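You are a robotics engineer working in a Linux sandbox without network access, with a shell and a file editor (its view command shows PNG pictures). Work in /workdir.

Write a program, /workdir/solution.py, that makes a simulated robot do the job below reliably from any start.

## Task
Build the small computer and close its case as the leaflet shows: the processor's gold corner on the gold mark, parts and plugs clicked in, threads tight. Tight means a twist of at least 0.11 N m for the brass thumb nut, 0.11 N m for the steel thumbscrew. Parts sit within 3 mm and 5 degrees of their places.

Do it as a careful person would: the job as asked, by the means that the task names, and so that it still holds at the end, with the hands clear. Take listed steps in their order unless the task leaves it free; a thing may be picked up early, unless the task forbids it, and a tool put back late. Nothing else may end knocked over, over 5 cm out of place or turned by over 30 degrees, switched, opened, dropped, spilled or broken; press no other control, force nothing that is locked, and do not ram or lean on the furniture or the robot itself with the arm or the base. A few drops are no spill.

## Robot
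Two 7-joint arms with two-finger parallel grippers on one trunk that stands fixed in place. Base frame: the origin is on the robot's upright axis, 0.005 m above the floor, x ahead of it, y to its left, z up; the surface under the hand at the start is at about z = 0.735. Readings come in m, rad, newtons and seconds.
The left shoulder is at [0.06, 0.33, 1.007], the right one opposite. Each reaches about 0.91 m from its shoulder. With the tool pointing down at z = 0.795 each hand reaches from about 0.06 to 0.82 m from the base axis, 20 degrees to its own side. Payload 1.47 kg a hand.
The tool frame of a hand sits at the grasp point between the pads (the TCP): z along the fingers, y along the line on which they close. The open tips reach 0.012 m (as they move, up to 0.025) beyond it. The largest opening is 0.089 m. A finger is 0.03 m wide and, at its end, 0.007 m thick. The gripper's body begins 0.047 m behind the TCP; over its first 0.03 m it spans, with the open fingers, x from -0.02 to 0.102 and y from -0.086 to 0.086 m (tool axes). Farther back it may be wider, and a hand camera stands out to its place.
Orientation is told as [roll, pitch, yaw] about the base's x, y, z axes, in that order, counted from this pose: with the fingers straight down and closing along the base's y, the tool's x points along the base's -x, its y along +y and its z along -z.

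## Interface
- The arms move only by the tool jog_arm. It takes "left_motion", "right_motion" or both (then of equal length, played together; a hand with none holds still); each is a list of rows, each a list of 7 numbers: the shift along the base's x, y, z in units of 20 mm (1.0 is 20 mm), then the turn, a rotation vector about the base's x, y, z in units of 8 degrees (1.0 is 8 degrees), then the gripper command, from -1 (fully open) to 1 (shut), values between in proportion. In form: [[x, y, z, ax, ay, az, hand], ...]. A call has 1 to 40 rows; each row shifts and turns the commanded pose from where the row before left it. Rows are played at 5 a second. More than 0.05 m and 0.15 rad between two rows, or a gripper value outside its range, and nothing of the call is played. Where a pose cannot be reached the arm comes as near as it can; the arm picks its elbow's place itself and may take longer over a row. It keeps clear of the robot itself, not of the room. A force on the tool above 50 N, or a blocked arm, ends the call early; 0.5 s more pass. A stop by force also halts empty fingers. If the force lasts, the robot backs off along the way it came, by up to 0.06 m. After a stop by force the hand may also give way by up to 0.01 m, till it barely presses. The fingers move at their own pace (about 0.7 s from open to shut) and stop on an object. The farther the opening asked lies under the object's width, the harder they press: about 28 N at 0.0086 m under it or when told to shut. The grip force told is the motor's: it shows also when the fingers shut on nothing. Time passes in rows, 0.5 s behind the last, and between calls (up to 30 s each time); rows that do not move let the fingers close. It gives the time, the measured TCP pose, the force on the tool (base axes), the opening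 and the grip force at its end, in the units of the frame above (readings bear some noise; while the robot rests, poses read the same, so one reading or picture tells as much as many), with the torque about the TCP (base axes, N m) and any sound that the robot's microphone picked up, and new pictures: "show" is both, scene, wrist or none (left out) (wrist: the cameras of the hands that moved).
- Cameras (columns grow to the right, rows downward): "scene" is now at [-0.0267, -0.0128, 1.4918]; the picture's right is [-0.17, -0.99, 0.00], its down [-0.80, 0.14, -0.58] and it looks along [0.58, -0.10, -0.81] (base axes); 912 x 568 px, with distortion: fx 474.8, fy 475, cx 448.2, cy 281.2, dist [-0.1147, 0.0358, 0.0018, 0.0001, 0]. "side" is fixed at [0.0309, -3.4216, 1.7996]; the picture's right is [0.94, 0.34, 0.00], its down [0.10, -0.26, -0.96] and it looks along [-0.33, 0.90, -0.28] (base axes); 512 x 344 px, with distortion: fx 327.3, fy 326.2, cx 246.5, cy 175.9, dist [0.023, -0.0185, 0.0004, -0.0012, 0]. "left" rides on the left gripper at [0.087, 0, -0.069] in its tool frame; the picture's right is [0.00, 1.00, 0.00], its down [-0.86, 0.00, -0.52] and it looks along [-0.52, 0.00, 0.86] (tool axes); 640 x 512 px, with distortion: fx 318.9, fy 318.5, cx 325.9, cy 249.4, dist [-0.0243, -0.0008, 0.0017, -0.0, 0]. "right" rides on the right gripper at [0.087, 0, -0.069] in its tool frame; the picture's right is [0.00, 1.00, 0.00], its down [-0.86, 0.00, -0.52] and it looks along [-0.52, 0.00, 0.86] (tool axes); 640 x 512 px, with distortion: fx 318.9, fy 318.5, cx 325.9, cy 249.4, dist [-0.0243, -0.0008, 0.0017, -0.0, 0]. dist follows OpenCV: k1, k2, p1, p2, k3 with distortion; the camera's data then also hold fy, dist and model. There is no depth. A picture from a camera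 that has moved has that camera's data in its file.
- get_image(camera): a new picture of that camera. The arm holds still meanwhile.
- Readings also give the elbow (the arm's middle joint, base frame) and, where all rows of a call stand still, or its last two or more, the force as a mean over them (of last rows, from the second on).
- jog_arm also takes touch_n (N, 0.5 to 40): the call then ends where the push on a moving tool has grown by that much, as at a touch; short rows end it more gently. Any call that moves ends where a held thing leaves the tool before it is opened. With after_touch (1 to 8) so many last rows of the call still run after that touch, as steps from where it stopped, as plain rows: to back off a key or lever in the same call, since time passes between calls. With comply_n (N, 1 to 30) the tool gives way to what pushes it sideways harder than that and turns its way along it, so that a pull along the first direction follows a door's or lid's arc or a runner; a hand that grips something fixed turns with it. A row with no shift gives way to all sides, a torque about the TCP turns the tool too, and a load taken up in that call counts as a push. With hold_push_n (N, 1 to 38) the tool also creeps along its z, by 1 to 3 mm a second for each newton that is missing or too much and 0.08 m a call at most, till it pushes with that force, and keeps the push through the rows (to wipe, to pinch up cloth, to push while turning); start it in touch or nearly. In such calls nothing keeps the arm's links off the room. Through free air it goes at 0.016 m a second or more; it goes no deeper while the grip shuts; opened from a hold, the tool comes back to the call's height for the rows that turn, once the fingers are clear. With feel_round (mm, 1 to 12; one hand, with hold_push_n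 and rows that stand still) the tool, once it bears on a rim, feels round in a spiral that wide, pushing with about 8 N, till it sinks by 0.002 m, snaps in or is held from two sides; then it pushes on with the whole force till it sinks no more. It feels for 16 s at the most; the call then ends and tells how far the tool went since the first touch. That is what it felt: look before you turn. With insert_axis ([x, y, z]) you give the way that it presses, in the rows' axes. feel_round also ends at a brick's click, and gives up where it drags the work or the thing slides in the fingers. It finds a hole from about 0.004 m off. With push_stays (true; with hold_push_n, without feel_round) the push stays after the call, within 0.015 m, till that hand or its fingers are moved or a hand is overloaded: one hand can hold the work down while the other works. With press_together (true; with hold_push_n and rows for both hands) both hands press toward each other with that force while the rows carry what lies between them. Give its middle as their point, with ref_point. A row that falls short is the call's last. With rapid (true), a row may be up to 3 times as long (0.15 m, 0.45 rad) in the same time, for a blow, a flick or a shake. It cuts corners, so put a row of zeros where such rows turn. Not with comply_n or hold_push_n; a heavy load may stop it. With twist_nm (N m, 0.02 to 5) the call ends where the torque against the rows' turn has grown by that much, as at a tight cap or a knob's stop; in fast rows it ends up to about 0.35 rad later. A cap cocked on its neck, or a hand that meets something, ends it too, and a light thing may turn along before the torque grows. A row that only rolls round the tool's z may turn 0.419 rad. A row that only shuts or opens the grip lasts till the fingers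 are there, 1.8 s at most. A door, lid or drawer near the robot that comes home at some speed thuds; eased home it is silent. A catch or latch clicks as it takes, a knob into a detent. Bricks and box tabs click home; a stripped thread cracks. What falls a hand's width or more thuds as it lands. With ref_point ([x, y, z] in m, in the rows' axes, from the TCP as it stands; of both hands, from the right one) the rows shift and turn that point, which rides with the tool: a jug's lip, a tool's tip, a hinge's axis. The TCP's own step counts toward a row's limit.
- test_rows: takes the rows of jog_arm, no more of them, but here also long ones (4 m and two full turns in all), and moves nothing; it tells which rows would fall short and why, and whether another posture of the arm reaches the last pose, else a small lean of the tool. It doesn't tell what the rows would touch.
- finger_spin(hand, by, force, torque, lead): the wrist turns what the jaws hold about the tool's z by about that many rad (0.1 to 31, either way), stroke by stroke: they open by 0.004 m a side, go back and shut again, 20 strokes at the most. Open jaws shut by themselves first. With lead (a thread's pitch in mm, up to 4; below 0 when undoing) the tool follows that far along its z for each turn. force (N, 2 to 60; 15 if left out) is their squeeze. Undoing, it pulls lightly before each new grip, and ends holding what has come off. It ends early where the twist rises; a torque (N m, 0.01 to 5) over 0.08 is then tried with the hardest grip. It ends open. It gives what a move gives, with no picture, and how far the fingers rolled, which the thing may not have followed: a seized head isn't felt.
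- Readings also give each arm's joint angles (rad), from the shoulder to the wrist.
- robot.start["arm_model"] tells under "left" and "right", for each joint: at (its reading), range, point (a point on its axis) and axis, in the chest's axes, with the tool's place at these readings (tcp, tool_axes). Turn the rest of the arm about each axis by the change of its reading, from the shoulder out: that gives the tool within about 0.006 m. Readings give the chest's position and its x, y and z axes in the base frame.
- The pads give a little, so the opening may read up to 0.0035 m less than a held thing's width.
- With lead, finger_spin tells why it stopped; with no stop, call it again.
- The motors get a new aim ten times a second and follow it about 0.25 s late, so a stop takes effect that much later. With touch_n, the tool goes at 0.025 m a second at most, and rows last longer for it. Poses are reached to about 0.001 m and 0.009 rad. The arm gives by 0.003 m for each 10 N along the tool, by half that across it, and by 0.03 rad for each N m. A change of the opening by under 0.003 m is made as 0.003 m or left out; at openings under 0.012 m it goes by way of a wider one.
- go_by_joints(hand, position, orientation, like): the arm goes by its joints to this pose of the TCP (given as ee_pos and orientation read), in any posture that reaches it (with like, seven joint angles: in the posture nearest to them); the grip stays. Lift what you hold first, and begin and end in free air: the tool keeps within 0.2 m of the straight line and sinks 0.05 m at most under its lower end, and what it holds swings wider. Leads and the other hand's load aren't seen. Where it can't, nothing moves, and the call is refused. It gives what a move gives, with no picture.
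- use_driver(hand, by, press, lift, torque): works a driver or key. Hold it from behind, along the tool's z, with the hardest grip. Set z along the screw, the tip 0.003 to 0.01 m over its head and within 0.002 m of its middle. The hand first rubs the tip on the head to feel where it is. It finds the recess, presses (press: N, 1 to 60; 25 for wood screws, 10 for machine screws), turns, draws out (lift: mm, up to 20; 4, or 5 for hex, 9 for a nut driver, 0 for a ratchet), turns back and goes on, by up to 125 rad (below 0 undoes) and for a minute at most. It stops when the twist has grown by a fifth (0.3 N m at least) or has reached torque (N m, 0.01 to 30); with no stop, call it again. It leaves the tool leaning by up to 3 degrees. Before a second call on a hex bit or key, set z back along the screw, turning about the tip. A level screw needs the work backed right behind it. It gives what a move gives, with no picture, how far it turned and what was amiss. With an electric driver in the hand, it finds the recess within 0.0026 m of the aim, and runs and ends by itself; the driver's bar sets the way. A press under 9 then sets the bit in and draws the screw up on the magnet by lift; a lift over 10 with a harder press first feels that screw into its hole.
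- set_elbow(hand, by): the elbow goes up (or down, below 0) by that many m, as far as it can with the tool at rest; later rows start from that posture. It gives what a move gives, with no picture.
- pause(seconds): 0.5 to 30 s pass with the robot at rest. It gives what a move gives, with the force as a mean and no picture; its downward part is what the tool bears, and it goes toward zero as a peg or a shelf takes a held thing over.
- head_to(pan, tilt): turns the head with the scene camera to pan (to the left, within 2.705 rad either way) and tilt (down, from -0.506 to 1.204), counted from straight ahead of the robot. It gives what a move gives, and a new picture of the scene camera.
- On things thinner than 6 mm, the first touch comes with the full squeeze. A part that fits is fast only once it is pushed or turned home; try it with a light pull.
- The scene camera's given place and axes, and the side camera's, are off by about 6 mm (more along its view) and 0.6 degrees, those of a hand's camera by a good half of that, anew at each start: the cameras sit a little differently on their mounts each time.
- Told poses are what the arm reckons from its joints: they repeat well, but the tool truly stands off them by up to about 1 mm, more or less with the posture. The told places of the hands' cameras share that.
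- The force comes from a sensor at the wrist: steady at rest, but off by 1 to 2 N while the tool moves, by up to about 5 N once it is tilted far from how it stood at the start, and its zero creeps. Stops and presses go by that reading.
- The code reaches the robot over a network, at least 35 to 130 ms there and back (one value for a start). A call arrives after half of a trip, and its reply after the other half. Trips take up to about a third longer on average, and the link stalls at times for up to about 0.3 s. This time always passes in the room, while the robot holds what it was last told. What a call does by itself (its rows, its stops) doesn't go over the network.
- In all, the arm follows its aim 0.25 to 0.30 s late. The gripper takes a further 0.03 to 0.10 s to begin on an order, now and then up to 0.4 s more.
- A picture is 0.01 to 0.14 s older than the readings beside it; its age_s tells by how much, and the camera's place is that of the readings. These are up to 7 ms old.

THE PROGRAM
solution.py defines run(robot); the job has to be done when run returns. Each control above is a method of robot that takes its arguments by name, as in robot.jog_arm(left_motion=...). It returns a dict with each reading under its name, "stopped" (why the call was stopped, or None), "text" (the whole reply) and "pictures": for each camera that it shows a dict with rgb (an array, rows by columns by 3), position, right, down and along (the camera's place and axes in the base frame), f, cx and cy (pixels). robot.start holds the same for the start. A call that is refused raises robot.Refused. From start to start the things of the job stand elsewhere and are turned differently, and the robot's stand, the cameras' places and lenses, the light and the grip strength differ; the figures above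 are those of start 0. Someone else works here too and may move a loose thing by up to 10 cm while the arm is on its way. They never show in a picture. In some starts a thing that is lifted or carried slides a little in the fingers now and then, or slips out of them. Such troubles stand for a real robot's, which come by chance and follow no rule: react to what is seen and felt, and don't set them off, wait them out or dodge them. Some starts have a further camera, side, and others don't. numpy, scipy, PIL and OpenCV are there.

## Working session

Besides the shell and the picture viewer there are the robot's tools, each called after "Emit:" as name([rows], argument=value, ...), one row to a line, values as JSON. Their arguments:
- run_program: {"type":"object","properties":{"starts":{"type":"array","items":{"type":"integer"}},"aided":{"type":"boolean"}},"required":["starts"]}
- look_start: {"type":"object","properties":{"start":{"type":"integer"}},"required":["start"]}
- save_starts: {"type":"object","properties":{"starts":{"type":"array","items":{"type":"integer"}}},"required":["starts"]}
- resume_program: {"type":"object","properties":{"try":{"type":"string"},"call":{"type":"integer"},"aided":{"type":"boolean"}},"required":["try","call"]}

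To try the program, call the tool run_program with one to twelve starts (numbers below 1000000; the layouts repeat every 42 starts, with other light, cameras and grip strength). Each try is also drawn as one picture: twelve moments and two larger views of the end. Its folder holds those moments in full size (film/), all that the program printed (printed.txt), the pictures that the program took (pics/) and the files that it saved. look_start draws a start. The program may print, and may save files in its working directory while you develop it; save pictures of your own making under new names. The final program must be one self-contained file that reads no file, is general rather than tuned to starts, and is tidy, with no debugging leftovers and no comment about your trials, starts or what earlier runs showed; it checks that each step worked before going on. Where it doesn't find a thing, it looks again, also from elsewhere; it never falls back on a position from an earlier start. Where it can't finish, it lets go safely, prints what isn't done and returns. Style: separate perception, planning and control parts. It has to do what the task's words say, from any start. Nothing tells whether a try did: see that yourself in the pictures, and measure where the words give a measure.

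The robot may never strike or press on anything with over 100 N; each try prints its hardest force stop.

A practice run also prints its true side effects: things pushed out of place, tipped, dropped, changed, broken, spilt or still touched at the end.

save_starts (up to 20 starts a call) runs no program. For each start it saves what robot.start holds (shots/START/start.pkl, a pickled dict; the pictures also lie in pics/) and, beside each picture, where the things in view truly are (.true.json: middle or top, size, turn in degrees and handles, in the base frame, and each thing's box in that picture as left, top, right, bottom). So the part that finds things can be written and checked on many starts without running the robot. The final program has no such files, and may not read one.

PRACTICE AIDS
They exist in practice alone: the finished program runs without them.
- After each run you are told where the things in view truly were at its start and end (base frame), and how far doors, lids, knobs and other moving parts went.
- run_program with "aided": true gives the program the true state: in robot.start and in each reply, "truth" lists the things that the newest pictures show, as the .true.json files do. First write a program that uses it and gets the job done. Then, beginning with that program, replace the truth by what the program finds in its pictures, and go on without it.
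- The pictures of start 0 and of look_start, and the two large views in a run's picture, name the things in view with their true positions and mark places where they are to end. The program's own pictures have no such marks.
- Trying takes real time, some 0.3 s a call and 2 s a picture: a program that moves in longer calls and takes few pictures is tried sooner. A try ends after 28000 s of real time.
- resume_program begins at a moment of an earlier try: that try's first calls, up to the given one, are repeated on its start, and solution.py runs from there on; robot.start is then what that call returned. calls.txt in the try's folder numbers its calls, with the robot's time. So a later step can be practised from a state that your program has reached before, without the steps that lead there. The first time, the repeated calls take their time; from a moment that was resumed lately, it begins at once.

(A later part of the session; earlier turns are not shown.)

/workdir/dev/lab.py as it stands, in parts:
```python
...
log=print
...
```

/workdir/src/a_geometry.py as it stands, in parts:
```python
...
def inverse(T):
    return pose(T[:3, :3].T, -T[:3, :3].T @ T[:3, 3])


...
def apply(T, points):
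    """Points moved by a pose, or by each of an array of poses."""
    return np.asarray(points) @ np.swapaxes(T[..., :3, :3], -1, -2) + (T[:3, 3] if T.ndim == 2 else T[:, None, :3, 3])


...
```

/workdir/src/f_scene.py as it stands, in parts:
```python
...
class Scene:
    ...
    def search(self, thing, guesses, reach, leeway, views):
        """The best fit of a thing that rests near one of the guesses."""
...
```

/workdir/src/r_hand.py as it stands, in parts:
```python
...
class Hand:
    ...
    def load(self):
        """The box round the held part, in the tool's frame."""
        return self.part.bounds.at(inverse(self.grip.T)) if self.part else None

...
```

```bash
cd /workdir && cat src/c1_shapes.py src/c0_gripper.py; sed -n 1,116p src/a_geometry.py
```

```text
def spot(x, y, z, diameter, colour=BLACK):
    """A hole or print on a level face."""
    return rod(x, y, (z, z + 0.05), diameter, colour, hard=False)


def case_shape():
    """The open case with its board: x toward the rear wall, y to the left, z up from the bench."""
    frame = (box(235, (-171.4, 172.4), (0, 5), DARK, sharp=False) + box((115, 116.5), (-169, 170), (5, 122), GREY)
             + box((-113, -111), (-168.3, 169.5), (5, 28), GREY) + box((-111, 115), (167.5, 169.5), (5, 28), GREY)
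             + box((-111, 115), (-168.3, -166.3), (5, 28), GREY) + box((-10, 115), (-162.8, -82.2), (5, 45.3), STEEL)
             + well(span(98.3, 26), span(28, 61), (46, 74), 1.8, BLACK))
    for x, y in SCREW_PLACES:
        frame += box((96, 115), span(y, 16), (111, 122), GREY) + spot(x, y, 122, 4.6)
    for x, y in BAY_PLACES:
        frame += well(span(x, 8.6), span(y, 71.6), (5, 48), 1.7, ZINC)
    for x in (53.3, -21.2):
        frame += box(span(x, 12), (-81.5, -68.5), (5, 25.4), BLACK, sharp=False)
    for y in (146.5, 106.5):
        frame += box((106, 115), span(y, 15), (16, 24), GREY)
    board = box((-102, 110), (-61, 164.8), (14.4, BOARD_TOP), BOARD_GREEN) + box(span(-3, 48), span(54, 48), (16, 21.7), WHITE)
    for k, side in itertools.product(range(4), (-1, 1)):
        board += moved(shift_mm(-3, 54) @ turn(Z * k * np.pi / 2), box((20.6, 23.8), span(side * 16.5, 7), (21.7, 24.9), WHITE))
    for x, y in STUD_PLACES:
        board += rod(x, y, (16, 28), 9, STEEL) + rod(x, y, (28, 40.6), 4, STEEL)
    for x in np.linspace(-28, 26, 7):
        board += rod(x, 94, (16, 23.4), 6.1, STEEL)
    for y in (2, -22):
        board += box(span(-3, 138.4), span(y, 6.5), (16, 22), BLACK)
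        board += box(span(-70, 8), span(y, 6.4), (22, 33.3), WHITE) + box(span(64, 8), span(y, 6.4), (22, 33.3), WHITE)
    for y, top in (((50, 68), 42.5), ((28, 44), 33.4), ((6, 22), 44.3), ((-32, -2), 29.3)):
        board += box((86, 115), y, (16, top), STEEL)
    board += (well(span(-60, 32.8), span(130, 32.8), (16, 20.3), 1.9, BLACK) + box(span(-60, 22), span(130, 22), (16, 17), STEEL)
              + well(span(-85.8, 3.8), span(77, 20.8), (16, 23.7), 1.6, BLACK)
              + well(span(22, 50.8), span(-49, 9.8), (16, 23.4), 1.7, WHITE) + well(span(-60, 14.6), span(-50, 5.4), (16, 23), 1.5, RED)
              + well(span(60, 36.4), span(151, 3), (16, 24.3), 2.2, WHITE) + well(span(60, 22.4), span(111, 3), (16, 24.3), 2.2, WHITE))
    return Shape.of(frame, board)


def tray_shape():
    """The tray, from the middle of the processor's stand; its block has holes for nuts and screws."""
    return Shape.of(box(44, (-277, 33), (0, 4), GREY), box(30, (-272, -97), (4, TRAY_TOP), GREY), box(29, 29, (4, 16), GREY),
                    well(span(0, 4), span(-57, 21), (4, 13.5), 2.8, GREY),
                    *(spot(0, y, TRAY_TOP, 9) for y in NUT_HOLES), *(spot(0, y, TRAY_TOP, 4.2) for y in SCREW_HOLES))


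def card_rack_shape():
    solids = box(152, (-92, 86), (0, 4), GREY)
    for y in (63, 25):
        solids += box(100, span(y, 8), (4, 9), GREY, sharp=False)
    for y in (-14, -60):
        solids += box((-54, 48), span(y, 8), (4, 13), GREY, sharp=False) + box((-54, -45), span(y, 8), (4, 25), GREY, sharp=False)
    return Shape.of(solids)


def card_shape(colour, port_colour, tab):
    return Shape.of(box((-51.5, 50.6), 1.6, (8.5, 64.3), colour), box(span(-2, tab), 1.6, (0, 8.5), BRASS, sharp=False),
                    box((50.6, 51.6), (-16, 2), (8, 76), STEEL), box((32.6, 50.6), (-13.8, -0.8), (16, 56), port_colour),
                    box(span(-13.5, 16.2), (-2.3, -0.8), span(38, 16), BLACK))


def fan_shape():
    """The case fan, upright, with the struts of its hub toward +x."""
    face = spot(0, 0, 12.5, 56.6, (40, 65, 100)) + rod(0, 0, (12.5, 12.6), 25.2, WHITE, hard=False)
    for x, y in itertools.product((-25, 25), repeat=2):
        face += spot(x, y, 12.5, 4.1, DARK)
    struts = box(57, 3.4, (12.5, 12.6), WHITE, hard=False) + box(3.4, 57, (12.5, 12.6), WHITE, hard=False)
    return Shape.of(box(25, 60, (0, 60), WHITE), moved(shift_mm(z=30) @ turn(Y * np.pi / 2), face + struts),
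                    moved(shift_mm(z=30) @ turn(Y * -np.pi / 2), face))


def hood_shape():
    vents = [spot(x, y, 118.3, 5.3) for x in np.linspace(-64, 44, 13) for y in np.linspace(88, 142, 7)]
    handle = (70, 68, 62)
    return Shape.of(box(236, 346, (0, 118.3), DARK), box(span(-10, 17.4), 109, (140, 151.5), handle),
                    *(box(span(-10, 17.4), span(y, 11), (118.3, 140), handle) for y in (-49, 49)), *vents)


STUD_PLACES, SCREW_PLACES = ((41, 54), (-47, 54)), ((104, 80), (104, -79))
BAY_PLACES = ((-32.2, -123), (-62.2, -123), (-92.2, -123))
BOARD_TOP, TRAY_TOP, NUT_HOLES, SCREW_HOLES = 16, 17, (-117, -162), (-207, -252)

CASE, TRAY, CARD_RACK, HOOD, FAN = case_shape(), tray_shape(), card_rack_shape(), hood_shape(), fan_shape()
CASE_BULK = Shape.of(box(235, 345, (0, 50), GREY), box((83, 117), 340, (0, 122), GREY), box((-40, 83), (-165, -50), (0, 85), GREY))
BENCH = Shape.of(box((0, 710), (-1247, 0), (-30, 0), BENCH_BLUE))
WALLS = Shape.of(box(4000, (22, 500), (-700, 1500), WHITE), box((720, 1200), 4000, (-700, 1500), WHITE))
TRUNK = Shape.of(box((-100, 200), 940, (700, 745), DARK), box((-160, 0), 150, (700, 1560), DARK))
LEAFLET = Shape.of(moved(turn(Y * 30 * DEG), box((0, 2), 420, (0, 297), WHITE)),
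                   *(box((x, 150), 420, (0, 1.7 * x), GREY, sharp=False) for x in (25, 60, 100)))
FLOOR = Shape.of(box(9000, 9000, (-20, 0), (150, 140, 115), sharp=False))
DISK_RACK = Shape.of(box(116, 90, (0, 4), GREY), *(well(span(x, 8), span(0, 71.2), (4, 29.4), 2.7, GREY) for x in (-40, 0, 40)))
PROCESSOR = Shape.of(box(40, 40, (0, 1.9), CARD_GREEN), box(37, 37, (1.9, 4.8), (185, 182, 185)))
COOLER = Shape.of(box(58, 57, (3, 25.5), ZINC), box(58, 58, (25.5, 39.8), BLACK), box(36, 36, (0, 3), ORANGE, sharp=False),
                  box(106, 16, (1.5, 3.2), STEEL), spot(44, 0, 3.2, 5), spot(-44, 0, 3.2, 5), spot(0, 0, 39.8, 22, DARK))
HEAT_SINK = Shape.of(box(32, 32, (0, 4), COPPER), *(box(32, span(y, 1.4), (4, 19.7), COPPER) for y in np.linspace(-15.3, 15.3, 8)))
NUT = Shape.of(rod(0, 0, (0, 38.6), 8, BRASS), rod(0, 0, (38.6, 48.8), 18, BRASS))
SCREW = Shape.of(rod(0, 0, (0, 8.3), 3.5, NICKEL), rod(0, 0, (8.3, 12), 10.5, NICKEL), rod(0, 0, (12, 22), 18, NICKEL))
CELL = Shape.of(moved(shift_mm(z=10) @ turn(Y * np.pi / 2), rod(0, 0, 3.2, 20, STEEL)))
MEMORY = Shape.of(box(133, 1.4, (0, 31.5), BOARD_GREEN), box(124, 6.8, (8, 34), BLUE))
SOUND_CARD, NETWORK_CARD = card_shape((140, 35, 35), BLACK, 21), card_shape(CARD_GREEN, STEEL, 35)
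DISK = Shape.of(box(7, 70, (0, 100), DARK), box(7.1, 60, (27, 95.5), (175, 172, 165), hard=False))
POWER_PLUG = Shape.of(box(50, 9.2, (0, 7.2), BLACK), box(52, 10.6, (7.2, 29.3), DARK), rod(0, 0, (29.3, 37), 6.8, DARK))
DATA_PLUG = Shape.of(box(14, 4.9, (0, 7.2), BLACK), box(15.7, 7.6, (7.2, 29.3), RED), rod(0, 0, (29.3, 34.5), 6, RED))
BLACK, DARK, GREY, STEEL, WHITE = (22, 22, 22), (48, 48, 50), (135, 138, 148), (150, 150, 145), (215, 212, 200)
BOARD_GREEN, CARD_GREEN, RED, BLUE = (25, 70, 38), (30, 100, 50), (175, 35, 32), (35, 65, 150)
BRASS, ORANGE, BENCH_BLUE, ZINC = (175, 130, 45), (180, 100, 40), (125, 170, 205), (105, 108, 105)

NICKEL, COPPER = (150, 142, 125), (105, 60, 20)
WIDEST = 0.0888
CAMERA_ON_TOOL = facing((-0.517, 0, 0.856), Y, (0.087, 0, -0.069))


def strut(a, b, thickness, width):
    """A link of the gripper between two points (y, z) in mm."""
    a, b = np.array(a), np.array(b)
    link = box(width, np.linalg.norm(b - a) + 0.8 * thickness, thickness, DARK, sharp=False)
    return moved(shift_mm(0, *(a + b) / 2) @ turn(X * np.arctan2(*(b - a)[::-1])), link)


def tip_reach(opening):
    """How far the finger tips stand beyond the TCP: they swing on links 55 mm long."""
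    return np.sqrt(0.055 ** 2 - (opening / 2 - 0.009) ** 2) - 0.0299


@functools.lru_cache(200)
def gripper_shape(opening):
    """The hand in its tool frame; the two pads come first."""
    h, t = opening / 2 / MM, tip_reach(opening) / MM
    pivot, knuckle, elbow = (h + 9.5, t - 45), (h + 26, t - 60), (48 + h - h * h / 170, -42 - 0.2 * h - h * h / 125)
    finger = (box(31, (h, h + 6.8), (t - 39, t), DARK, sharp=False)
              + box(17, (h + 6, h + 13), (t - 42, t - 6), DARK, sharp=False)
              + strut(pivot, knuckle, 14, 17) + strut(knuckle, elbow, 12, 14) + strut(pivot, (20, -76), 13, 27))
    body = (box((-24, 31), 102, (-77, -48), WHITE, sharp=False) + box(98, 106, (-150, -77), WHITE, sharp=False)
            + rod(0, 0, (-250, -150), 90, WHITE, sharp=False))
    camera = box(29, 30, 29, DARK, sharp=False) + box((-70, 0), 14, 14, DARK, sharp=False)
    fingers = [solid for pair in zip(finger, moved(turn(Z * np.pi), finger)) for solid in pair]
    return Shape.of(fingers, body, moved(shift_mm(94, 0, -82) @ turn(Y * -31 * DEG), camera))
import collections
import functools
import itertools
from dataclasses import dataclass

import cv2
import numpy as np
from scipy import ndimage
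from scipy.optimize import least_squares
from scipy.sparse.csgraph import dijkstra
from scipy.spatial.distance import cdist
from scipy.spatial.transform import Rotation

MM = 1e-3
DEG = np.pi / 180
X, Y, Z = np.eye(3)


# ======================================================================================
# Geometry: poses are 4 x 4 matrices, lengths are in metres
# ======================================================================================

def unit(v):
    return v / np.maximum(np.linalg.norm(v, axis=-1, keepdims=True), 1e-12)


def wrap(angle):
    return (angle + np.pi) % (2 * np.pi) - np.pi


def pose(rotation=None, position=(0, 0, 0)):
    T = np.eye(4)
    if rotation is not None:
        T[:3, :3] = rotation
    T[:3, 3] = position
    return T


def shift(x=0.0, y=0.0, z=0.0):
    return pose(position=(x, y, z))


def shift_mm(x=0.0, y=0.0, z=0.0):
    return shift(x * MM, y * MM, z * MM)


def turn(rotvec):
    return pose(cv2.Rodrigues(np.asarray(rotvec, float))[0])


def inverse(T):
    return pose(T[:3, :3].T, -T[:3, :3].T @ T[:3, 3])


def rigid(T):
    """The pose without the rounding errors that long chains of products gather."""
    return pose(Rotation.from_matrix(T[:3, :3]).as_matrix(), T[:3, 3])


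def apply(T, points):
    """Points moved by a pose, or by each of an array of poses."""
    return np.asarray(points) @ np.swapaxes(T[..., :3, :3], -1, -2) + (T[:3, 3] if T.ndim == 2 else T[:, None, :3, 3])


def rotvec_of(T):
    return Rotation.from_matrix(T[:3, :3]).as_rotvec()


def step_between(A, B):
    """The shift and the turn, in the base's axes, that lead from one pose to another."""
    return np.r_[B[:3, 3] - A[:3, 3], rotvec_of(B @ inverse(A))]


def stepped(T, step):
    return pose((turn(step[3:]) @ T)[:3, :3], T[:3, 3] + step[:3])


def yaw_of(T):
    return np.arctan2(T[1, 0], T[0, 0])


def flat_pose(x, y, z, yaw):
    return shift(x, y, z) @ turn(Z * yaw)


def halfway(A, B):
    return pose((A @ turn(rotvec_of(inverse(A) @ B) / 2))[:3, :3], (A[:3, 3] + B[:3, 3]) / 2)


def gap(A, B):
    """Distance and angle between two poses."""
    return np.linalg.norm(A[:3, 3] - B[:3, 3]), np.linalg.norm(rotvec_of(inverse(A) @ B))


def axis_rotations(axis, angles):
    """One rotation matrix about the axis for each angle."""
    K = np.cross(np.eye(3), axis)
    angles = np.asarray(angles)[..., None, None]
    return np.eye(3) + np.sin(angles) * K + (1 - np.cos(angles)) * (K @ K)


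def angle_about(axis, a, b):
    """The angle about the axis that turns a toward b."""
    return np.arctan2(np.cross(a, b) @ axis, np.sum(a * b, -1) - (a @ axis) * (b @ axis))


def facing(along, toward, position=(0, 0, 0)):
    """The pose whose z is `along` and whose x leans to `toward`."""
    z = unit(np.asarray(along, float))
    y = unit(np.cross(z, toward))
    return pose(np.array([np.cross(y, z), y, z]).T, position)


def bearing(azimuth, tilt=90):
    """The direction that leans from straight up toward an azimuth, both in degrees."""
    return (turn(Z * azimuth * DEG) @ turn(Y * tilt * DEG))[:3, 2]
```

```bash
cd /workdir && ls -lt /tmp/*.py | head -3; f=$(ls -t /tmp/*.py | head -1); cat $f; cat dev/sum.py; cat dev/l.sh dev/q.sh; ls runs | tail -14
```

```text
-rw-r--r-- 1 agent agent 1315 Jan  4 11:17 /tmp/a.py
-rw-r--r-- 1 agent agent 1394 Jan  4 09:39 /tmp/ed.py
-rw-r--r-- 1 agent agent  602 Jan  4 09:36 /tmp/t.py
exec(open('/workdir/dev/lab.py').read())
def change(view,earlier,level):
    points=np.array([(x,y,level) for x in (-.15,0,.15) for y in (-.2,0,.2)])+view.eye*(1,1,0)
    H=cv2.findHomography(earlier.project(points),view.project(points))[0]
    old=cv2.warpPerspective(earlier.rgb,H,view.rgb.shape[1::-1],borderMode=cv2.BORDER_REPLICATE)
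    new,old=(np.log(cv2.GaussianBlur(rgb.astype(np.float32),(0,0),0.8)+15) for rgb in (view.rgb,old))
    m=np.median(new-old,(0,1)); old+=m
    apart=new-np.clip(new,cv2.erode(old,None),cv2.dilate(old,None))
    shade=apart@LUMA; tint=np.linalg.norm(apart-shade[...,None],axis=2)
    print(m,np.percentile(abs(shade),[50,90,99]),np.percentile(tint,[50,90,99]),gap(view.T,earlier.T))
    return 1-np.exp(-(tint/0.06)**2-(shade/0.2)**2)
ims=[]
for run in ('020_start22','020_start26','020_start31','020_start29'):
    V=load_run(run); best=None
    for i,a in enumerate(V):
        for b in V[i+1:]:
            g=gap(a.T,b.T)
            if a.side==b.side and g[0]<0.004 and g[1]<0.02 and a.eye[2]>1.0 and (best is None or b.n-a.n>best[0]): best=(b.n-a.n,a,b)
    if best:
        _,a,b=best; c=change(b,a,0.75); ims+=[upright(b,cv2.resize(x,None,fx=.6,fy=.6,interpolation=cv2.INTER_AREA)) for x in (gam(b.rgb[:,:,::-1]),np.dstack([(c*255).astype(np.uint8)]*3))]
mont(ims,4,1)
import sys,glob,re,collections
for f in sorted(glob.glob(f'/workdir/runs/{sys.argv[1]}_start*/log.txt')):
    part='survey'; ev=collections.OrderedDict()
    for i,l in enumerate(open(f),1):
        k=None
        if l.startswith('PART'): part=l[5:].split(' cpu')[0]
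        elif l.startswith('FAILED'): k=l.strip().split('Failed: ')[-1][:45]
        elif 'UNLIKE' in l: k='UNLIKE'
        elif 'NOWATCH' in l: k='NOWATCH'
        elif l.startswith('  set aside'): k='aside'
        elif l.startswith('  draw'): k='draw'
        elif l.startswith('REFUSED'): k='refused'
        elif l.startswith('  spots') and part!='survey': k='search'
        elif re.search('thud|pop|crack',l): k=re.search('thud|pop|crack',l)[0]
        if k: ev.setdefault((part,k),[]).append(i)
    print(f.split('/')[-2][4:],'; '.join(f'{p}: {k}'+(f' x{len(v)}' if len(v)>1 else '')+f' @{v[0]}' for (p,k),v in ev.items()))
#!/bin/bash
# l.sh run start from to [width]
sed -n "$3,$4p" /workdir/runs/$1_start$2/log.txt | sed 's/  */ /g; s/\[ /[/g; s/ \]/]/g; s/stopped in row [0-9]* ([a-z]* hand)://; s/touch_n/tn/' | cut -c1-${5:-150}
#!/bin/bash
# q.sh run start from to [width]: without calls and sweeps
sed -n "$3,$4p" /workdir/runs/$1_start$2/log.txt | grep -v "^ *#\|swept\|spots\|stroke\|anchor" | sed 's/  */ /g; s/\[ /[/g; s/ \]/]/g; s/<run_path>.Failed: //' | cut -c1-${5:-130}
019_start28
019_start30
020_start20
020_start21
020_start22
020_start23
020_start24
020_start25
020_start26
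020_start27
020_start28
020_start29
020_start30
020_start31
```

```bash
cd /workdir && cat dev/clicks.py; python3 dev/clicks.py 'power plug' | cut -c1-260 | tail -50
```

```text
import sys,glob,re
name=sys.argv[1]
for f in sorted(glob.glob('/workdir/runs/*/log.txt')):
    L=open(f).read().split('\n'); on=False; rows=[]
    for l in L:
        if l.startswith('PART'): on=name in l
        m=re.search(r'pressed (\d+) \[(.*?)\] \[(.*?)\] sank (\S+) over floor \S+ (\w+)',l)
        if on and m: rows.append('%.0f/%s%s'%(float(m[2].split()[2]),m[4],'*'*(m[5]=='True')))
    if rows: print(f.split('/')[-2],len(rows),' '.join(rows[-7:]))
018_start22 15 21/0.5 5/0.0 12/0.0 17/-0.0 22/0.2 26/0.7 27/2.7*
018_start23 29 7/1.3 7/0.1 12/0.4 17/1.5 18/2.1 18/1.5 16/4.8
018_start24 17 16/0.1 21/0.2 6/0.0 12/0.1 17/0.1 21/0.1 23/3.2*
018_start25 21 21/0.3 6/0.0 12/-0.0 18/0.0 21/0.1 27/0.7 26/3.8*
018_start27 30 17/0.0 21/0.3 7/0.0 11/0.0 17/-0.0 23/0.2 21/2.8*
018_start28 15 21/0.6 6/-0.1 12/-0.0 16/0.1 22/0.0 26/0.4 26/3.2*
018_start30 20 20/0.1 8/-0.1 10/-0.0 17/0.0 21/0.2 27/0.7 28/2.6*
018_start31 15 22/0.0 5/0.0 13/0.0 18/0.1 22/0.2 26/0.6 27/3.2*
020_start21 15 22/0.3 7/0.3 11/0.6 17/0.4 22/0.0 26/0.1 25/5.3*
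020_start22 16 7/0.1 11/0.2 17/0.1 21/-0.0 26/2.0 26/0.2 -1/2.4*
020_start25 75 21/0.2 8/0.3 10/0.3 17/0.3 21/-0.1 20/0.1 28/5.7*
020_start27 49 18/0.6 27/0.1 32/-0.1 36/-0.0 43/0.1 -0/4.9 0/5.3
020_start28 17 22/0.1 6/0.5 11/0.3 17/0.2 20/0.1 26/0.4 29/1.7*
020_start30 114 20/0.2 28/0.3 32/0.1 36/0.2 42/0.2 0/5.5 0/5.5
020_start31 65 12/0.1 16/0.4 22/-0.0 26/-0.0 31/0.5 37/0.1 42/0.0
```

```bash
cd /workdir && for s in 22 23 30; do n=$(grep -n "PART power" runs/018_start$s/log.txt | head -1 | cut -d: -f1); echo == $s $n; dev/q.sh 018 $s $n $((n+150)) 125 | sed '/PART rear/q' | grep -v "follow\|over seat\|watch" | head -42; done
```

```text
== 22 1055
PART power plug cpu 103
 pick right 6 cost 7.33 width 29.3 open 42.0 [587.3 -246.5 813.3 180. -0.1 167.7]
 hand over 0 cost 4.80 + 1.21 [552.7 -209.6 834. 144.2 1.7 165.7] [526. -170.3 830.6 -125. -0.1 167.7]
 seat cost 1.40 open 16.8 [539.5 -138. 797.1 180. -0.1 167.7]
search case (0.45 s0.48 c0.64 n2570 [532. -86.])
 down? [0.82 -1.11 8.56 0.14 0.18 -0.27]
 wiggled 0.6 [0.27 -0.32 6.78 -0.26 -0.28 -0.06] [-0.05 0.01 -0.08]
 down? [0.29 -0.45 6.7 -0.27 -0.57 0.11]
 pressed 7 [2.9 -3.4 4.1] [-0.08 0.03 -0.08] sank 0.6 over floor 8.1 False
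 pressed 12 [0.3 -0.3 10.9] [0. 0.05 -0.04] sank 1.2 over floor 6.9 False
 pressed 12 [-0.2 0.5 11.7] [0.01 0.07 -0.05] sank 0.0 over floor 6.9 False
 pressed 17 [-0.4 0.4 16.1] [0.01 0.05 -0.04] sank 0.4 over floor 6.5 False
 pressed 22 [0.8 -0.6 20.3] [-0.04 -0.03 -0.07] sank 0.9 over floor 5.6 False
 wiggled 1.2 [0.06 -0.26 3.88 -0.26 -0.28 -0.] [-0.06 -0.06 -0.02]
 pressed 7 [0. -1.5 4.7] [-0.06 -0.04 0.] sank -0.0 over floor 6.0 False
 pressed 12 [-0.2 0.5 11.8] [-0.01 -0.03 -0.03] sank 0.0 over floor 6.0 False
 pressed 17 [0.7 -0.1 17.3] [0. -0.03 -0.04] sank 0.1 over floor 5.9 False
 pressed 22 [-0.9 0.4 20.8] [0.02 -0.05 -0.02] sank 0.5 over floor 5.4 False
 FELT power plug [0.05 -0.34 3.4 -0.61 -0.62 -0.08]
 pressed 7 [-0.6 0. 5.3] [-0.02 -0.07 -0.01] sank 0.0 over floor 6.0 False
 pressed 12 [-0.2 1.1 11.7] [-0.04 -0.06 -0.03] sank 0.0 over floor 6.0 False
 pressed 17 [1.8 -1.7 16.7] [-0.1 0.07 -0.03] sank -0.0 over floor 6.0 False
 pressed 22 [-1.1 1.4 22.3] [0. 0.03 -0.04] sank 0.2 over floor 5.8 False
 pressed 27 [0.9 -1.5 26.1] [-0.09 -0.06 -0.02] sank 0.7 over floor 5.1 False
 pressed 32 [2.4 -2.5 26.9] [0.01 0.06 -0.04] sank 2.7 over floor 2.4 True
 RESULT power plug [0.05 -0.54 0.3 1.13 -1.65 -0.32]
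PART rear disk cpu 108
== 23 1144
PART power plug cpu 133
 pick right 6 cost 7.84 width 29.3 open 42.0 [577. -121.6 809.6 180. -0. -177.4]
 hand over 4 cost 5.34 + 1.15 [533.6 -95.3 831. 143.3 1.7 -179.1] [491.8 -64.1 826.8 -123. 12.3 -159.2]
 seat cost 1.41 open 16.8 [496. -29.4 793.4 180. 21.9 -177.4]
 down? [0.43 -1.57 5.61 0.11 -0.1 -0.26]
 pressed 7 [-0.4 0.9 7.1] [0.08 0.08 -0.04] sank 0.9 over floor 6.7 False
 pressed 12 [1.6 -1.6 9.2] [0.02 0.01 -0.01] sank -0.1 over floor 6.8 False
 pressed 17 [0.3 -0.1 17.8] [-0.07 0.15 -0.02] sank 0.3 over floor 6.5 False
 pressed 22 [2.4 -1. 19.6] [-0.03 0.12 -0.02] sank 0.5 over floor 6.0 False
 wiggled 0.6 [-1.13 0.79 3.77 -0.04 0.13 0.2] [0.03 -0.05 -0.09]
 pressed 7 [1.4 -0.6 4.7] [0.03 0. -0.09] sank 0.2 over floor 6.0 False
 pressed 12 [0.3 -0.1 13.4] [0.08 0.08 -0.17] sank 0.1 over floor 5.9 False
 pressed 17 [1. -0.7 15.7] [0.06 0.11 -0.15] sank -0.0 over floor 5.9 False
 pressed 22 [-0.4 0.6 22.9] [0.1 0.1 -0.18] sank 0.0 over floor 5.9 False
 wiggled 1.2 [-0.88 0.57 3.75 -0.04 0.19 0.14] [0. 0.02 -0.05]
 pressed 7 [-0.5 -0.4 6.9] [0.04 0.1 -0.07] sank 0.3 over floor 5.8 False
 pressed 12 [0.8 0.5 11.7] [0.07 -0.08 -0.13] sank 0.1 over floor 5.7 False
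 pressed 17 [0.1 0.3 17.3] [-0.01 0. -0.25] sank 0.0 over floor 5.7 False
 pressed 22 [0.6 0.1 21.1] [0.05 0.1 -0.16] sank 0.0 over floor 5.7 False
 FELT power plug [-1.62 0.95 3.66 -0.2 0.14 -0.04]
 pressed 7 [-0.2 -0.5 6.6] [0. 0.03 -0.07] sank 0.1 over floor 5.9 False
 pressed 12 [1.5 0.5 11.8] [0.06 0.07 -0.1] sank 0.1 over floor 5.8 False
 pressed 17 [1.4 -0.6 15.7] [0.08 0.13 -0.06] sank -0.0 over floor 5.8 False
 pressed 22 [1.1 -0.9 21.8] [0.07 0.15 -0.2] sank 0.4 over floor 5.4 False
 pressed 27 [1.9 -1.3 24.3] [0.08 0.07 -0.32] sank 1.0 over floor 4.4 False
 pressed 32 [3.6 -2.7 27.3] [-0.01 0. -0.16] sank 1.9 over floor 2.5 False
 pressed 32 [1.1 -1.3 30.5] [0. -0.11 -0.12] sank 1.2 over floor 1.3 False
 pressed 32 [0. 0.6 32.] [0.02 -0.14 -0.14] sank 0.0 over floor 1.3 False
 pressed 37 [-0.7 -0.3 36.4] [0.04 -0.47 -0.08] sank 0.1 over floor 1.2 False
 pressed 42 [0.4 0.9 40.6] [0.03 -0.43 -0.18] sank 1.2 over floor -0.0 False
search case (0.44 s0.53 c0.52 n3227 [482. 19.])
 RESULT power plug [1.16 0.41 -1.08 -1.52 -0.63 -0.56]
 top at [0.53 0.16 3.02 -0. -0.23 -0.06]
 pressed 7 [-1.5 0.8 7.1] [-0.27 -0.1 -0.07] sank 1.3 over floor 5.7 False
 pressed 7 [-1.4 0.7 7.2] [-0.26 -0.09 -0.07] sank 0.1 over floor 5.6 False
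 pressed 12 [-2.9 1.8 11.5] [-0.52 -0.2 -0.13] sank 0.4 over floor 5.2 False
 pressed 17 [-5.1 2.8 17.2] [-0.81 -0.31 -0.22] sank 1.5 over floor 3.7 False
 pressed 17 [-6.4 3.7 18.3] [-0.9 -0.35 -0.29] sank 2.1 over floor 1.6 False
 pressed 17 [-7.7 4.5 18.4] [-0.95 -0.42 -0.35] sank 1.5 over floor 0.1 False
 pressed 17 [-8.8 5.5 15.5] [-0.84 -0.44 -0.42] sank 4.8 over floor -4.7 False
FAILED the power plug is not fast in its seat
PART power plug cpu 140
== 30 1218
PART power plug cpu 153
 pick right 6 cost 7.81 width 29.3 open 42.0 [601. -107.5 807.7 180. 0. -176.4]
 hand over 4 cost 5.34 + 1.12 [556.9 -81.7 829.1 144.2 2.3 -178.] [514.8 -51.5 824.9 -123. 12.3 -158.2]
 seat cost 1.40 open 16.8 [518.5 -16.7 791.6 -180. 21.5 -176.4]
 down? [-0.04 -0.2 6.85 0.14 0.13 -0.06]
 pressed 7 [2.4 -0.9 4.5] [-0.15 -0.12 -0.1] sank 1.5 over floor 7.4 False
 pressed 7 [0.4 -0.9 6.3] [-0.16 -0.12 -0.11] sank 0.3 over floor 7.1 False
 pressed 12 [-0.2 0.6 10.9] [-0.13 -0.14 -0.11] sank 0.4 over floor 6.7 False
 pressed 17 [1.8 -1.3 16.1] [-0.18 -0.19 -0.02] sank 0.5 over floor 6.2 False
 pressed 22 [0.7 -1. 19.9] [-0.2 -0.22 -0.07] sank 1.3 over floor 4.9 False
 pressed 22 [-0.6 0.5 21.6] [-0.11 -0.25 -0.05] sank 0.0 over floor 4.9 False
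 wiggled 0.6 [-0.14 -0.57 3.03 -0.29 -0.32 -0.12] [-0.13 -0.31 0.02]
 pressed 7 [1.9 -0.5 5.2] [-0.18 0.05 -0.02] sank -0.0 over floor 5.1 False
 pressed 12 [-0.2 -0.4 11.9] [-0.16 -0.02 -0.19] sank 0.1 over floor 5.0 False
 pressed 17 [0.7 -0.2 16.4] [-0.14 -0.29 0.03] sank 0.1 over floor 4.9 False
 pressed 22 [-1.7 1.3 22.3] [-0.11 -0.26 -0.05] sank 0.3 over floor 4.6 False
 wiggled 1.2 [-0.13 -0.74 3.01 -0.08 -0.21 -0.15] [-0.07 0.05 -0.13]
 pressed 7 [-0.4 1. 7.4] [-0.13 0.03 -0.02] sank -0.0 over floor 5.0 False
 pressed 12 [0.1 0.4 12.] [-0.15 -0.1 -0.19] sank 0.0 over floor 5.0 False
 pressed 17 [0.4 -0.1 16.7] [-0.19 -0.09 -0.16] sank 0.2 over floor 4.8 False
 pressed 22 [1.3 -1.7 19.6] [-0.22 -0.27 -0.17] sank 0.1 over floor 4.7 False
 FELT power plug [-0.08 -0.6 2.77 -0.08 -1.01 -0.1]
 pressed 7 [-0.6 1.2 7.6] [-0.09 0.11 -0.22] sank -0.1 over floor 6.1 False
 pressed 12 [0.3 -0.1 10.4] [-0.12 -0.07 -0.2] sank -0.0 over floor 6.1 False
 pressed 17 [0.1 -0.1 16.8] [-0.16 -0.07 -0.08] sank 0.0 over floor 6.1 False
 pressed 22 [0.9 -0.1 21.4] [-0.14 -0.3 -0.2] sank 0.2 over floor 5.9 False
 pressed 27 [-0.7 -0.1 26.7] [-0.13 -0.34 -0.14] sank 0.7 over floor 5.2 False
 pressed 32 [3.7 -1.5 28.4] [-0.18 -0.18 -0.16] sank 2.6 over floor 2.6 True
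 RESULT power plug [0.04 -1.3 -0.99 -0.03 -0.7 -0.85]
PART rear disk cpu 156
```

```bash
cd /workdir && n=$(grep -n "FELT power" runs/018_start23/log.txt | head -1 | cut -d: -f1); dev/l.sh 018 23 $((n+7)) $((n+42)) 170; grep -n "snap\|pop" runs/018_start23/log.txt | tail -3 | cut -c1-200
```

```text
 #872 t=1581.6 L jog p [492.7 -29.7 797.8] err [4.4 -5.5 16.7] F [1. -4.2 22.3] w 11.2 
 pressed 22 [1.1 -0.9 21.8] [0.07 0.15 -0.2] sank 0.4 over floor 5.4 False
 #873 t=1582.8 L jog p [493.1 -29.5 796.8] err [5.5 -6. 19.2] F [1.8 -4.6 24.8] w 11.2 
 pressed 27 [1.9 -1.3 24.3] [0.08 0.07 -0.32] sank 1.0 over floor 4.4 False
 #874 t=1584.2 L jog p [493.8 -29.9 794.9] err [7.2 -7.6 22.4] F [3.5 -6. 27.8] w 11.2 
 pressed 32 [3.6 -2.7 27.3] [-0.01 0. -0.16] sank 1.9 over floor 2.5 False
 #875 t=1585.4 L jog p [494. -29.9 793.7] err [6.8 -7.3 23.3] F [1. -4.6 31.] w 11.2 
 pressed 32 [1.1 -1.3 30.5] [0. -0.11 -0.12] sank 1.2 over floor 1.3 False
 #876 t=1586.6 L jog p [494. -30. 793.7] err [6.8 -6.9 23.8] F [-0.1 -2.7 32.5] w 11.2 
 pressed 32 [0. 0.6 32.] [0.02 -0.14 -0.14] sank 0.0 over floor 1.3 False
 #877 t=1588.0 L jog p [494. -30. 793.6] err [7.9 -8.6 27.7] F [-0.8 -3.6 36.9] w 11.2 
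 pressed 37 [-0.7 -0.3 36.4] [0.04 -0.47 -0.08] sank 0.1 over floor 1.2 False
 #878 t=1589.4 L jog p [494.1 -29.9 792.4] err [9.9 -9.5 30.9] F [0.3 -2.4 41.1] w 11.2 
 pressed 42 [0.4 0.9 40.6] [0.03 -0.43 -0.18] sank 1.2 over floor -0.0 False
 #879 t=1591.4 L jog p [493.6 -29.9 792.6] err [-0.5 -0. 0.2] F [-0.9 -4.5 1.] w 11.2 
 follow power plug near 0.27 far 0.31 c 0.29 n 186 moved [-1.26 0.19 0.82 -0.12 5.32 0.45]
 #882 t=1593.5 L jog p [493.6 -30.4 794.1] err [-0.5 -0.5 1.7] F [-1. -2. 1.3] w 17.5 
 #883 t=1595.1 L jog {'tn': 7} p [473.9 -29.8 795.4] err [-0.2 1.1 0.] F [2.1 -3.8 0.3] w 17.3 
 #884 t=1598.5 L jog {'tn': 4} p [473.4 -29.8 854.5] err [-0.7 1.1 -0.9] F [0.1 -1.8 -0.6] w 17.5 
 anchor 0.39 1432 [0.27 -0.17 -0.43 0.06 -0.06 -0.13] 0.59 990 [-0.01 0.04 -0.06 -0.02 -0.01 -0.01]
 swept [([482, 19], 0.21)]
search case (0.44 s0.53 c0.52 n3227 [482. 19.])
 anchor 0.47 1428 [0.08 0.03 -0.28 0.06 0.07 -0.] 0.59 986 [-0.18 0.12 0.02 -0.04 0. -0.02]
 follow power plug near 0.37 far 0.38 c 0.36 n 263 moved [0.92 0.94 -1.09 -1.49 -0.7 -0.56]
 RESULT power plug [1.16 0.41 -1.08 -1.52 -0.63 -0.56]
 #887 t=1604.0 L jog p [473.4 -28.4 875.2] err [-0.4 2.3 -0.5] F [-0.5 -0.3 0.8] w 16.8 
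 #888 t=1605.0 L jog p [473.3 -28.8 875.3] err [-0.5 1.9 -0.4] F [-0.4 -0.3 0.6] w 0.0 
 #889 t=1608.6 R go_ p [399.8 -429.8 1130.3] err [-0.2 0.2 0.3] F [0.1 -0.2 0.] w 0.0 
 #890 t=1610.0 L go_ p [485.6 -30. 880.5] err [-0.6 0. 0.1] F [-0.3 -0.2 0.6] w 0.0 
 #891 t=1611.2 L jog p [485.7 -29.6 820.6] err [-0.5 0.4 0.2] F [-0.3 -0.6 0.6] w 0.0 
 #892 t=1613.6 L jog {'tn': 3} p [485.7 -29.9 805.4] err [-0.5 0.1 -0.] F [-0.4 -0.4 0.7] w 0.0 
 top at [0.53 0.16 3.02 -0. -0.23 -0.06]
 #893 t=1615.0 L jog p [484.5 -29.7 804.1] err [-0. -1.2 3.8] F [-1.8 0.2 7.7] w 0.0 
 pressed 7 [-1.5 0.8 7.1] [-0.27 -0.1 -0.07] sank 1.3 over floor 5.7 False
 #894 t=1616.2 L jog p [484.4 -29.7 804.] err [0.8 -1.6 4.2] F [-1.7 0.1 7.8] w 0.0 
 pressed 7 [-1.4 0.7 7.2] [-0.26 -0.09 -0.07] sank 0.1 over floor 5.6 False
1000:      #712 t=1332.4 L jog  p [534.3 172.2 825. ] err [ 9.4 -3.4 20.5] F [ 2.2 -1.2 28.7] w 1.5  {'heard': 'snap'}
1079:      #768 t=1415.4 R jog  p [562.3  51.2 849. ] err [ 5.3  6.4 23.4] F [ 0.7  0.5 24.5] w 60.0  {'heard': 'snap'}
1132:      #809 t=1475.6 L jog  p [423.5 -33.  797.1] err [ 3.8 -4.2  9.1] F [ 0.4 -1.7 14. ] w 8.5  {'heard': 'snap'}
```

```bash
cd /workdir && for f in $(grep -l "pop" runs/*/log.txt); do awk -v f=$f '/^PART/{p=$2" "$3} /pop/{print f, NR, p, $0}' $f | sed 's/  */ /g' | cut -c1-210; done; python3 dev/sum.py 018 | cut -c1-420
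```

```text
runs/011_start1/log.txt 401 case fan #306 t=549.9 R jog p [606. -94.3 891.1] err [-3.3 1.1 -0.1] F [-0.4 0.7 0.5] w 68.7 {'heard': 'pop'}
runs/015_start0/log.txt 500 power plug #343 t=569.5 L jog p [ 554.6 -110.6 829.4] err [-1.2 1.5 -1.2] F [-0.2 -0.5 -0.8] w 17.2 {'heard': 'pop'}
runs/015_start8/log.txt 296 power plug #214 t=316.1 L go_ p [ 399.7 340.3 1130.7] err [-0.3 0.3 0.7] F [0.2 0.8 0.6] w 16.3 {'heard': 'pop, thud, thud, thud, thud'}
runs/018_start30/log.txt 686 heat sink #485 t=995.5 L jog p [435.6 157.7 845. ] err [-0.4 0.1 0.5] F [ 0. 0.5 -0.9] w 32.0 {'heard': 'pop'}
start22 survey: UNLIKE x2 @21; cooler: UNLIKE @149; rear thumb nut: the rear thumb nut did not go into its seat @235; heat sink: the heat sink did not go into its seat @661; left thumbscrew: UNLIKE @1334; right thumbscrew: UNLIKE @1504
start23 survey: UNLIKE x4 @7; cooler: UNLIKE x4 @169; cooler: search x2 @171; cooler: the cooler was not found @184; front thumb nut: UNLIKE @455; front thumb nut: the fingers missed it @467; front thumb nut: search @474; front thumb nut: refused @494; network card: UNLIKE @957; power plug: the power plug is not fast in its seat @1271; power plug: search x17 @1278; power plug: UNLIKE x6 @1291; power plug: the fingers
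start24 survey: UNLIKE @12; cooler: refused x4 @161; cooler: the left arm was stopped on its way @168; rear thumb nut: the fingers have no room to take the rear thu x3 @197; rear thumb nut: search x3 @204; rear thumb nut: UNLIKE @238; front thumb nut: UNLIKE x4 @413; front thumb nut: the fingers met something x6 @419; front thumb nut: search x8 @427; front thumb nut: refused @561; right memory module: UNLIKE x4 @945;
start25 front thumb nut: UNLIKE @386; front thumb nut: refused @399; sound card: UNLIKE @801; front disk: UNLIKE @1238; hood: aside @1278; left thumbscrew: search x2 @1321; right thumbscrew: UNLIKE @1557
start26 survey: UNLIKE x2 @6; processor: UNLIKE @126; cooler: refused x2 @163; rear thumb nut: the fingers met something @200; rear thumb nut: search @206; rear thumb nut: refused x2 @227; front thumb nut: UNLIKE x3 @418; front thumb nut: search x21 @420; front thumb nut: the front thumb nut was not found x2 @490; front thumb nut: the fingers met something x2 @688; front thumb nut: refused x2 @871; front thumb nut: t
start27 survey: UNLIKE @26; processor: it slipped out of the fingers @140; processor: search @148; cooler: UNLIKE @166; heat sink: aside @619; heat sink: search @630; case fan: refused @981; data plug: UNLIKE @1043; power plug: the power plug did not go into its seat @1219; hood: aside @1435; hood: refused x4 @1444; hood: the right arm was stopped on its way x2 @1448; hood: search @1464
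start28 survey: UNLIKE x2 @13; cooler: refused @159; rear thumb nut: UNLIKE x2 @185; front thumb nut: refused @374; clock cell: UNLIKE @556; heat sink: refused @594; sound card: UNLIKE @772; network card: UNLIKE @873; case fan: refused @902; power plug: UNLIKE @1005; hood: the hood did not go into its seat @1284; right thumbscrew: the right thumbscrew did not go into its seat @1543
start29 survey: UNLIKE x4 @12; processor: UNLIKE x2 @111; processor: refused x2 @122; processor: FAILED Refused: it found no way there; nothin @126; processor: search x10 @144; processor: the fingers have no room to take the processo x9 @174
start30 processor: the processor is not fast in its seat @145; processor: search @152; cooler: refused x2 @173; rear thumb nut: refused @229; clock cell: UNLIKE @587; heat sink: search x3 @618; heat sink: UNLIKE @630; heat sink: refused x3 @639; heat sink: the heat sink stuck aslant in its seat @682; heat sink: pop @686; heat sink: aside @687; left memory module: search @806; case fan: UNLIKE @1104; rear disk: UNLIKE
start31 survey: UNLIKE @9; rear thumb nut: thud @196; rear thumb nut: it slipped out of the fingers @197; rear thumb nut: UNLIKE @199; rear thumb nut: the left arm was stopped on its way @200; rear thumb nut: search @205; front thumb nut: UNLIKE x2 @388; front thumb nut: refused @398; heat sink: aside x3 @620; heat sink: search x4 @631; heat sink: UNLIKE x5 @650; heat sink: refused x3 @692; heat sink: the right arm w
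```

```bash
cd /workdir && dev/l.sh 018 30 660 690 150
```

```text
 pressed 22 [0.1 -0.2 20.9] [-0.03 -0.11 0.] sank 0.2 over floor 2.7 False
 #470 t=979.2 L jog p [436.4 157.5 781.9] err [0.2 -0.1 0.4] F [-0.1 0.8 2.9] w 32.0 
 FELT heat sink [0.61 -0.49 1.06 0.04 -0.32 -0.05]
 #471 t=980.5 L jog p [436.2 157.4 781.9] err [0.5 -0.4 2.1] F [0.4 0.9 4.3] w 32.0 
 pressed 7 [0.3 0.3 4.9] [-0.09 -0.07 0.] sank 0.0 over floor 6.0 False
 #472 t=981.7 L jog p [436.3 157.5 781.7] err [1.3 -0.7 5.3] F [-0.1 0.3 10.5] w 32.0 
 pressed 12 [-0.2 -0.3 11.1] [-0.15 -0.06 0.01] sank 0.2 over floor 5.8 False
 #473 t=982.9 L jog p [436.2 157.6 781.5] err [2.1 -0.5 7.9] F [-0.1 0.5 16.9] w 32.0 
 pressed 17 [-0.2 -0.1 17.5] [-0.11 -0.05 0.01] sank 0.2 over floor 5.6 False
 #474 t=984.1 L jog p [436.1 157.6 781.5] err [2.6 -0.6 10.1] F [0.4 0.5 20.8] w 32.0 
 pressed 22 [0.3 -0.1 21.4] [-0.06 -0.07 0.01] sank 0.0 over floor 5.6 False
 #475 t=985.4 L jog p [436. 157.6 781.2] err [3.1 -0.7 12.4] F [-2.7 0.6 27.1] w 32.0 
 pressed 27 [-2.8 0. 27.7] [-0.02 -0.34 -0.01] sank 0.3 over floor 5.3 False
 #476 t=986.6 L jog p [436. 157.6 781.2] err [5. -0.6 14.9] F [0. 1.1 31.2] w 32.0 
 pressed 32 [-0.1 0.5 31.8] [-0.04 -0.42 -0.06] sank 0.0 over floor 5.3 False
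 #477 t=987.9 L jog p [436. 157.6 781.2] err [5.6 -1.1 17.4] F [1.5 -0.4 34.7] w 32.0 
 pressed 37 [1.4 -1. 35.3] [-0.02 -0.39 -0.05] sank 0.0 over floor 5.3 False
 #478 t=989.1 L jog p [436. 157.6 781.2] err [5.9 -0.7 20.4] F [-1.3 1.1 44.2] w 32.0 
 pressed 42 [-1.4 0.5 44.8] [-0.24 -0.4 -0.08] sank 0.0 over floor 5.3 False
 #479 t=990.8 L jog p [435.9 157.5 781.4] err [-0.1 -0.1 0.2] F [-0.1 0.8 -0.1] w 32.0 
 follow heat sink near 0.44 far 0.46 c 0.57 n 1146 moved [0.61 -0.75 2.34 2.77 -5.35 0.54]
 #482 t=992.4 L jog {'tn': 14} p [435.8 157.7 781.3] err [-0.2 0.1 -3.2] F [1.5 0.6 -10.4] w 32.0 {'heard': 'snap'}
FAILED <run_path>.Failed: the heat sink stuck aslant in its seat
PART heat sink cpu 100
 #483 t=993.7 L jog {'tn': 14} p [435.5 156.1 788.8] err [-0.5 -1.5 -5.7] F [3.1 -3.3 -16.6] w 32.0 
 follow heat sink near 0.43 far 0.47 c 0.77 n 887 moved [-1.66 0.44 -0.33 0.42 -0.57 -0.16]
 #485 t=995.5 L jog p [435.6 157.7 845.] err [-0.4 0.1 0.5] F [0. 0.5 -0.9] w 32.0 {'heard': 'pop'}
 set aside [413.5 -294.1 767.3 179.9 -0.2 -176.5]
 #486 t=1002.4 R go_ p [401. -429.9 1129.5] err [1. 0.1 -0.5] F [0.3 0.6 0.6] w 0.0 
 #487 t=1003.7 L go_ p [436.3 158.1 945.] err [-0.2 0.4 0.2] F [-0.1 0.8 -1.] w 32.0 
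REFUSED left go_by_joints [1.32 0.78 -1.44 1.74 -2.35 -1.36 -0.21] {'hand': array('left', dtype='<U4'), 'position': array([0.68, -0.14, 1.06]), 'orien
```

```bash
cd /workdir && grep -h "DROP" runs/020_start*/log.txt | sed 's/  */ /g' | cut -c1-70 | paste - - | column -t -s$'\t' | head -30; python3 - <<'E'
import pickle,numpy as np
np.set_printoptions(precision=3,suppress=True)
for i in (21,31):
    F=pickle.load(open(f'/workdir/known/{i}.pkl','rb'))[1]; print(i,F[1][:3,3],np.degrees(np.arctan2(F[1][1,0],F[1][0,0])))
E
grep -B3 "slipped" runs/01[0-9]_start*/log.txt | grep -v "^--" | grep "#" | grep -E "w 0\.[0-9] " | sed 's/  */ /g' | cut -c1-150 | head -20
```

```text
21 [0.213 0.579 0.746] 12.372917402540516
31 [0.37  0.645 0.747] -7.591855092704118
runs/015_start8/log.txt- #8 t=12.2 R jog p [475.8 80.6 821.4] err [-0.1 -0.3 -7.1] F [-0.1 -0.4 -0.3] w 0.0 stopped in row 1 (right hand): the held th
runs/015_start8/log.txt- #338 t=515.9 R jog p [ 576.8 -125.9 953.2] err [0.5 0.3 0.2] F [0.3 0. 0. ] w 0.0 stopped in row 2 (right hand): the held thi
runs/017_start1/log.txt- #81 t=126.0 R jog {'touch_n': 3} p [523.4 -53.1 792. ] err [-0.1 1. 5.3] F [ 0.1 -0.5 1.6] w 0.0 stopped in row 6 (right hand
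runs/017_start8/log.txt- #163 t=342.4 L jog p [521.6 371.2 805.8] err [-0.2 -0.3 -0.4] F [0.3 0.4 0.2] w 0.8 
runs/018_start27/log.txt- #81 t=178.2 R jog p [479. 7. 789.5] err [ 1.2 -1.8 3.2] F [ 0.2 0.4 -0.1] w 0.0 stopped in row 9 (right hand): the held thin
runs/018_start31/log.txt- #124 t=281.4 L jog p [ 593.9 -245.1 915.6] err [0.1 0. 0.5] F [-0.2 -0.1 -0.1] w 0.0 stopped in row 3 (left hand): the held bash: column: command not found
```

```bash
cd /workdir && cat > /tmp/b.py <<'E'
exec(open('/workdir/dev/lab.py').read())
import re
for i in range(20,32):
    F=pickle.load(open(f'/workdir/known/{i}.pkl','rb'))[1]; out=[]
    for l in open(f'/workdir/runs/020_start{i}/log.txt'):
        if l.startswith('DROP'):
            p=np.array(re.search(r'\[(.*)\]',l)[1].split(),float)[:3]*1e-3; out.append('%s %s'%(l[5:].split(' [')[0][-9:],(apply(inverse(F[1]),p)*1e3).astype(int).tolist()))
    print(i,*out,sep=' | ')
E
python3 /tmp/b.py
```

```text
20 | lock cell [129, -569, 153] | ound card [291, -322, 132] | case fan [49, -441, 144]
21 | lock cell [117, -571, 166] | heat sink [401, -461, 161] | work card [315, -263, 154] | case fan [61, -412, 73]
22 | ry module [326, -457, 239] | ound card [270, -290, 112] | ront disk [160, -325, 313]
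23 | ry module [294, -501, 201] | rear disk [66, -206, 160]
24 | processor [65, -525, 87] | cooler [222, -419, 193] | lock cell [65, -582, 104] | heat sink [90, -401, 112] | data plug [248, -803, 91]
25 | ry module [294, -233, 220] | work card [297, -278, 161] | ddle disk [121, -202, 209]
26 | processor [160, -551, 124] | heat sink [66, -409, 97] | case fan [384, -469, 262]
27 | processor [75, -528, 141] | thumb nut [85, -463, 145] | lock cell [65, -584, 72] | ower plug [329, -789, 92]
28 | ry module [326, -253, 183] | ound card [289, -281, 117] | hood [301, -1147, 196]
29 | processor [85, -528, 121] | cooler [366, -299, 167] | thumb nut [188, -421, 116] | heat sink [299, -399, 133]
30 | humbscrew [196, -496, 259]
31 | work card [306, -267, 142] | rear disk [79, -190, 223] | humbscrew [50, -857, 122]
```

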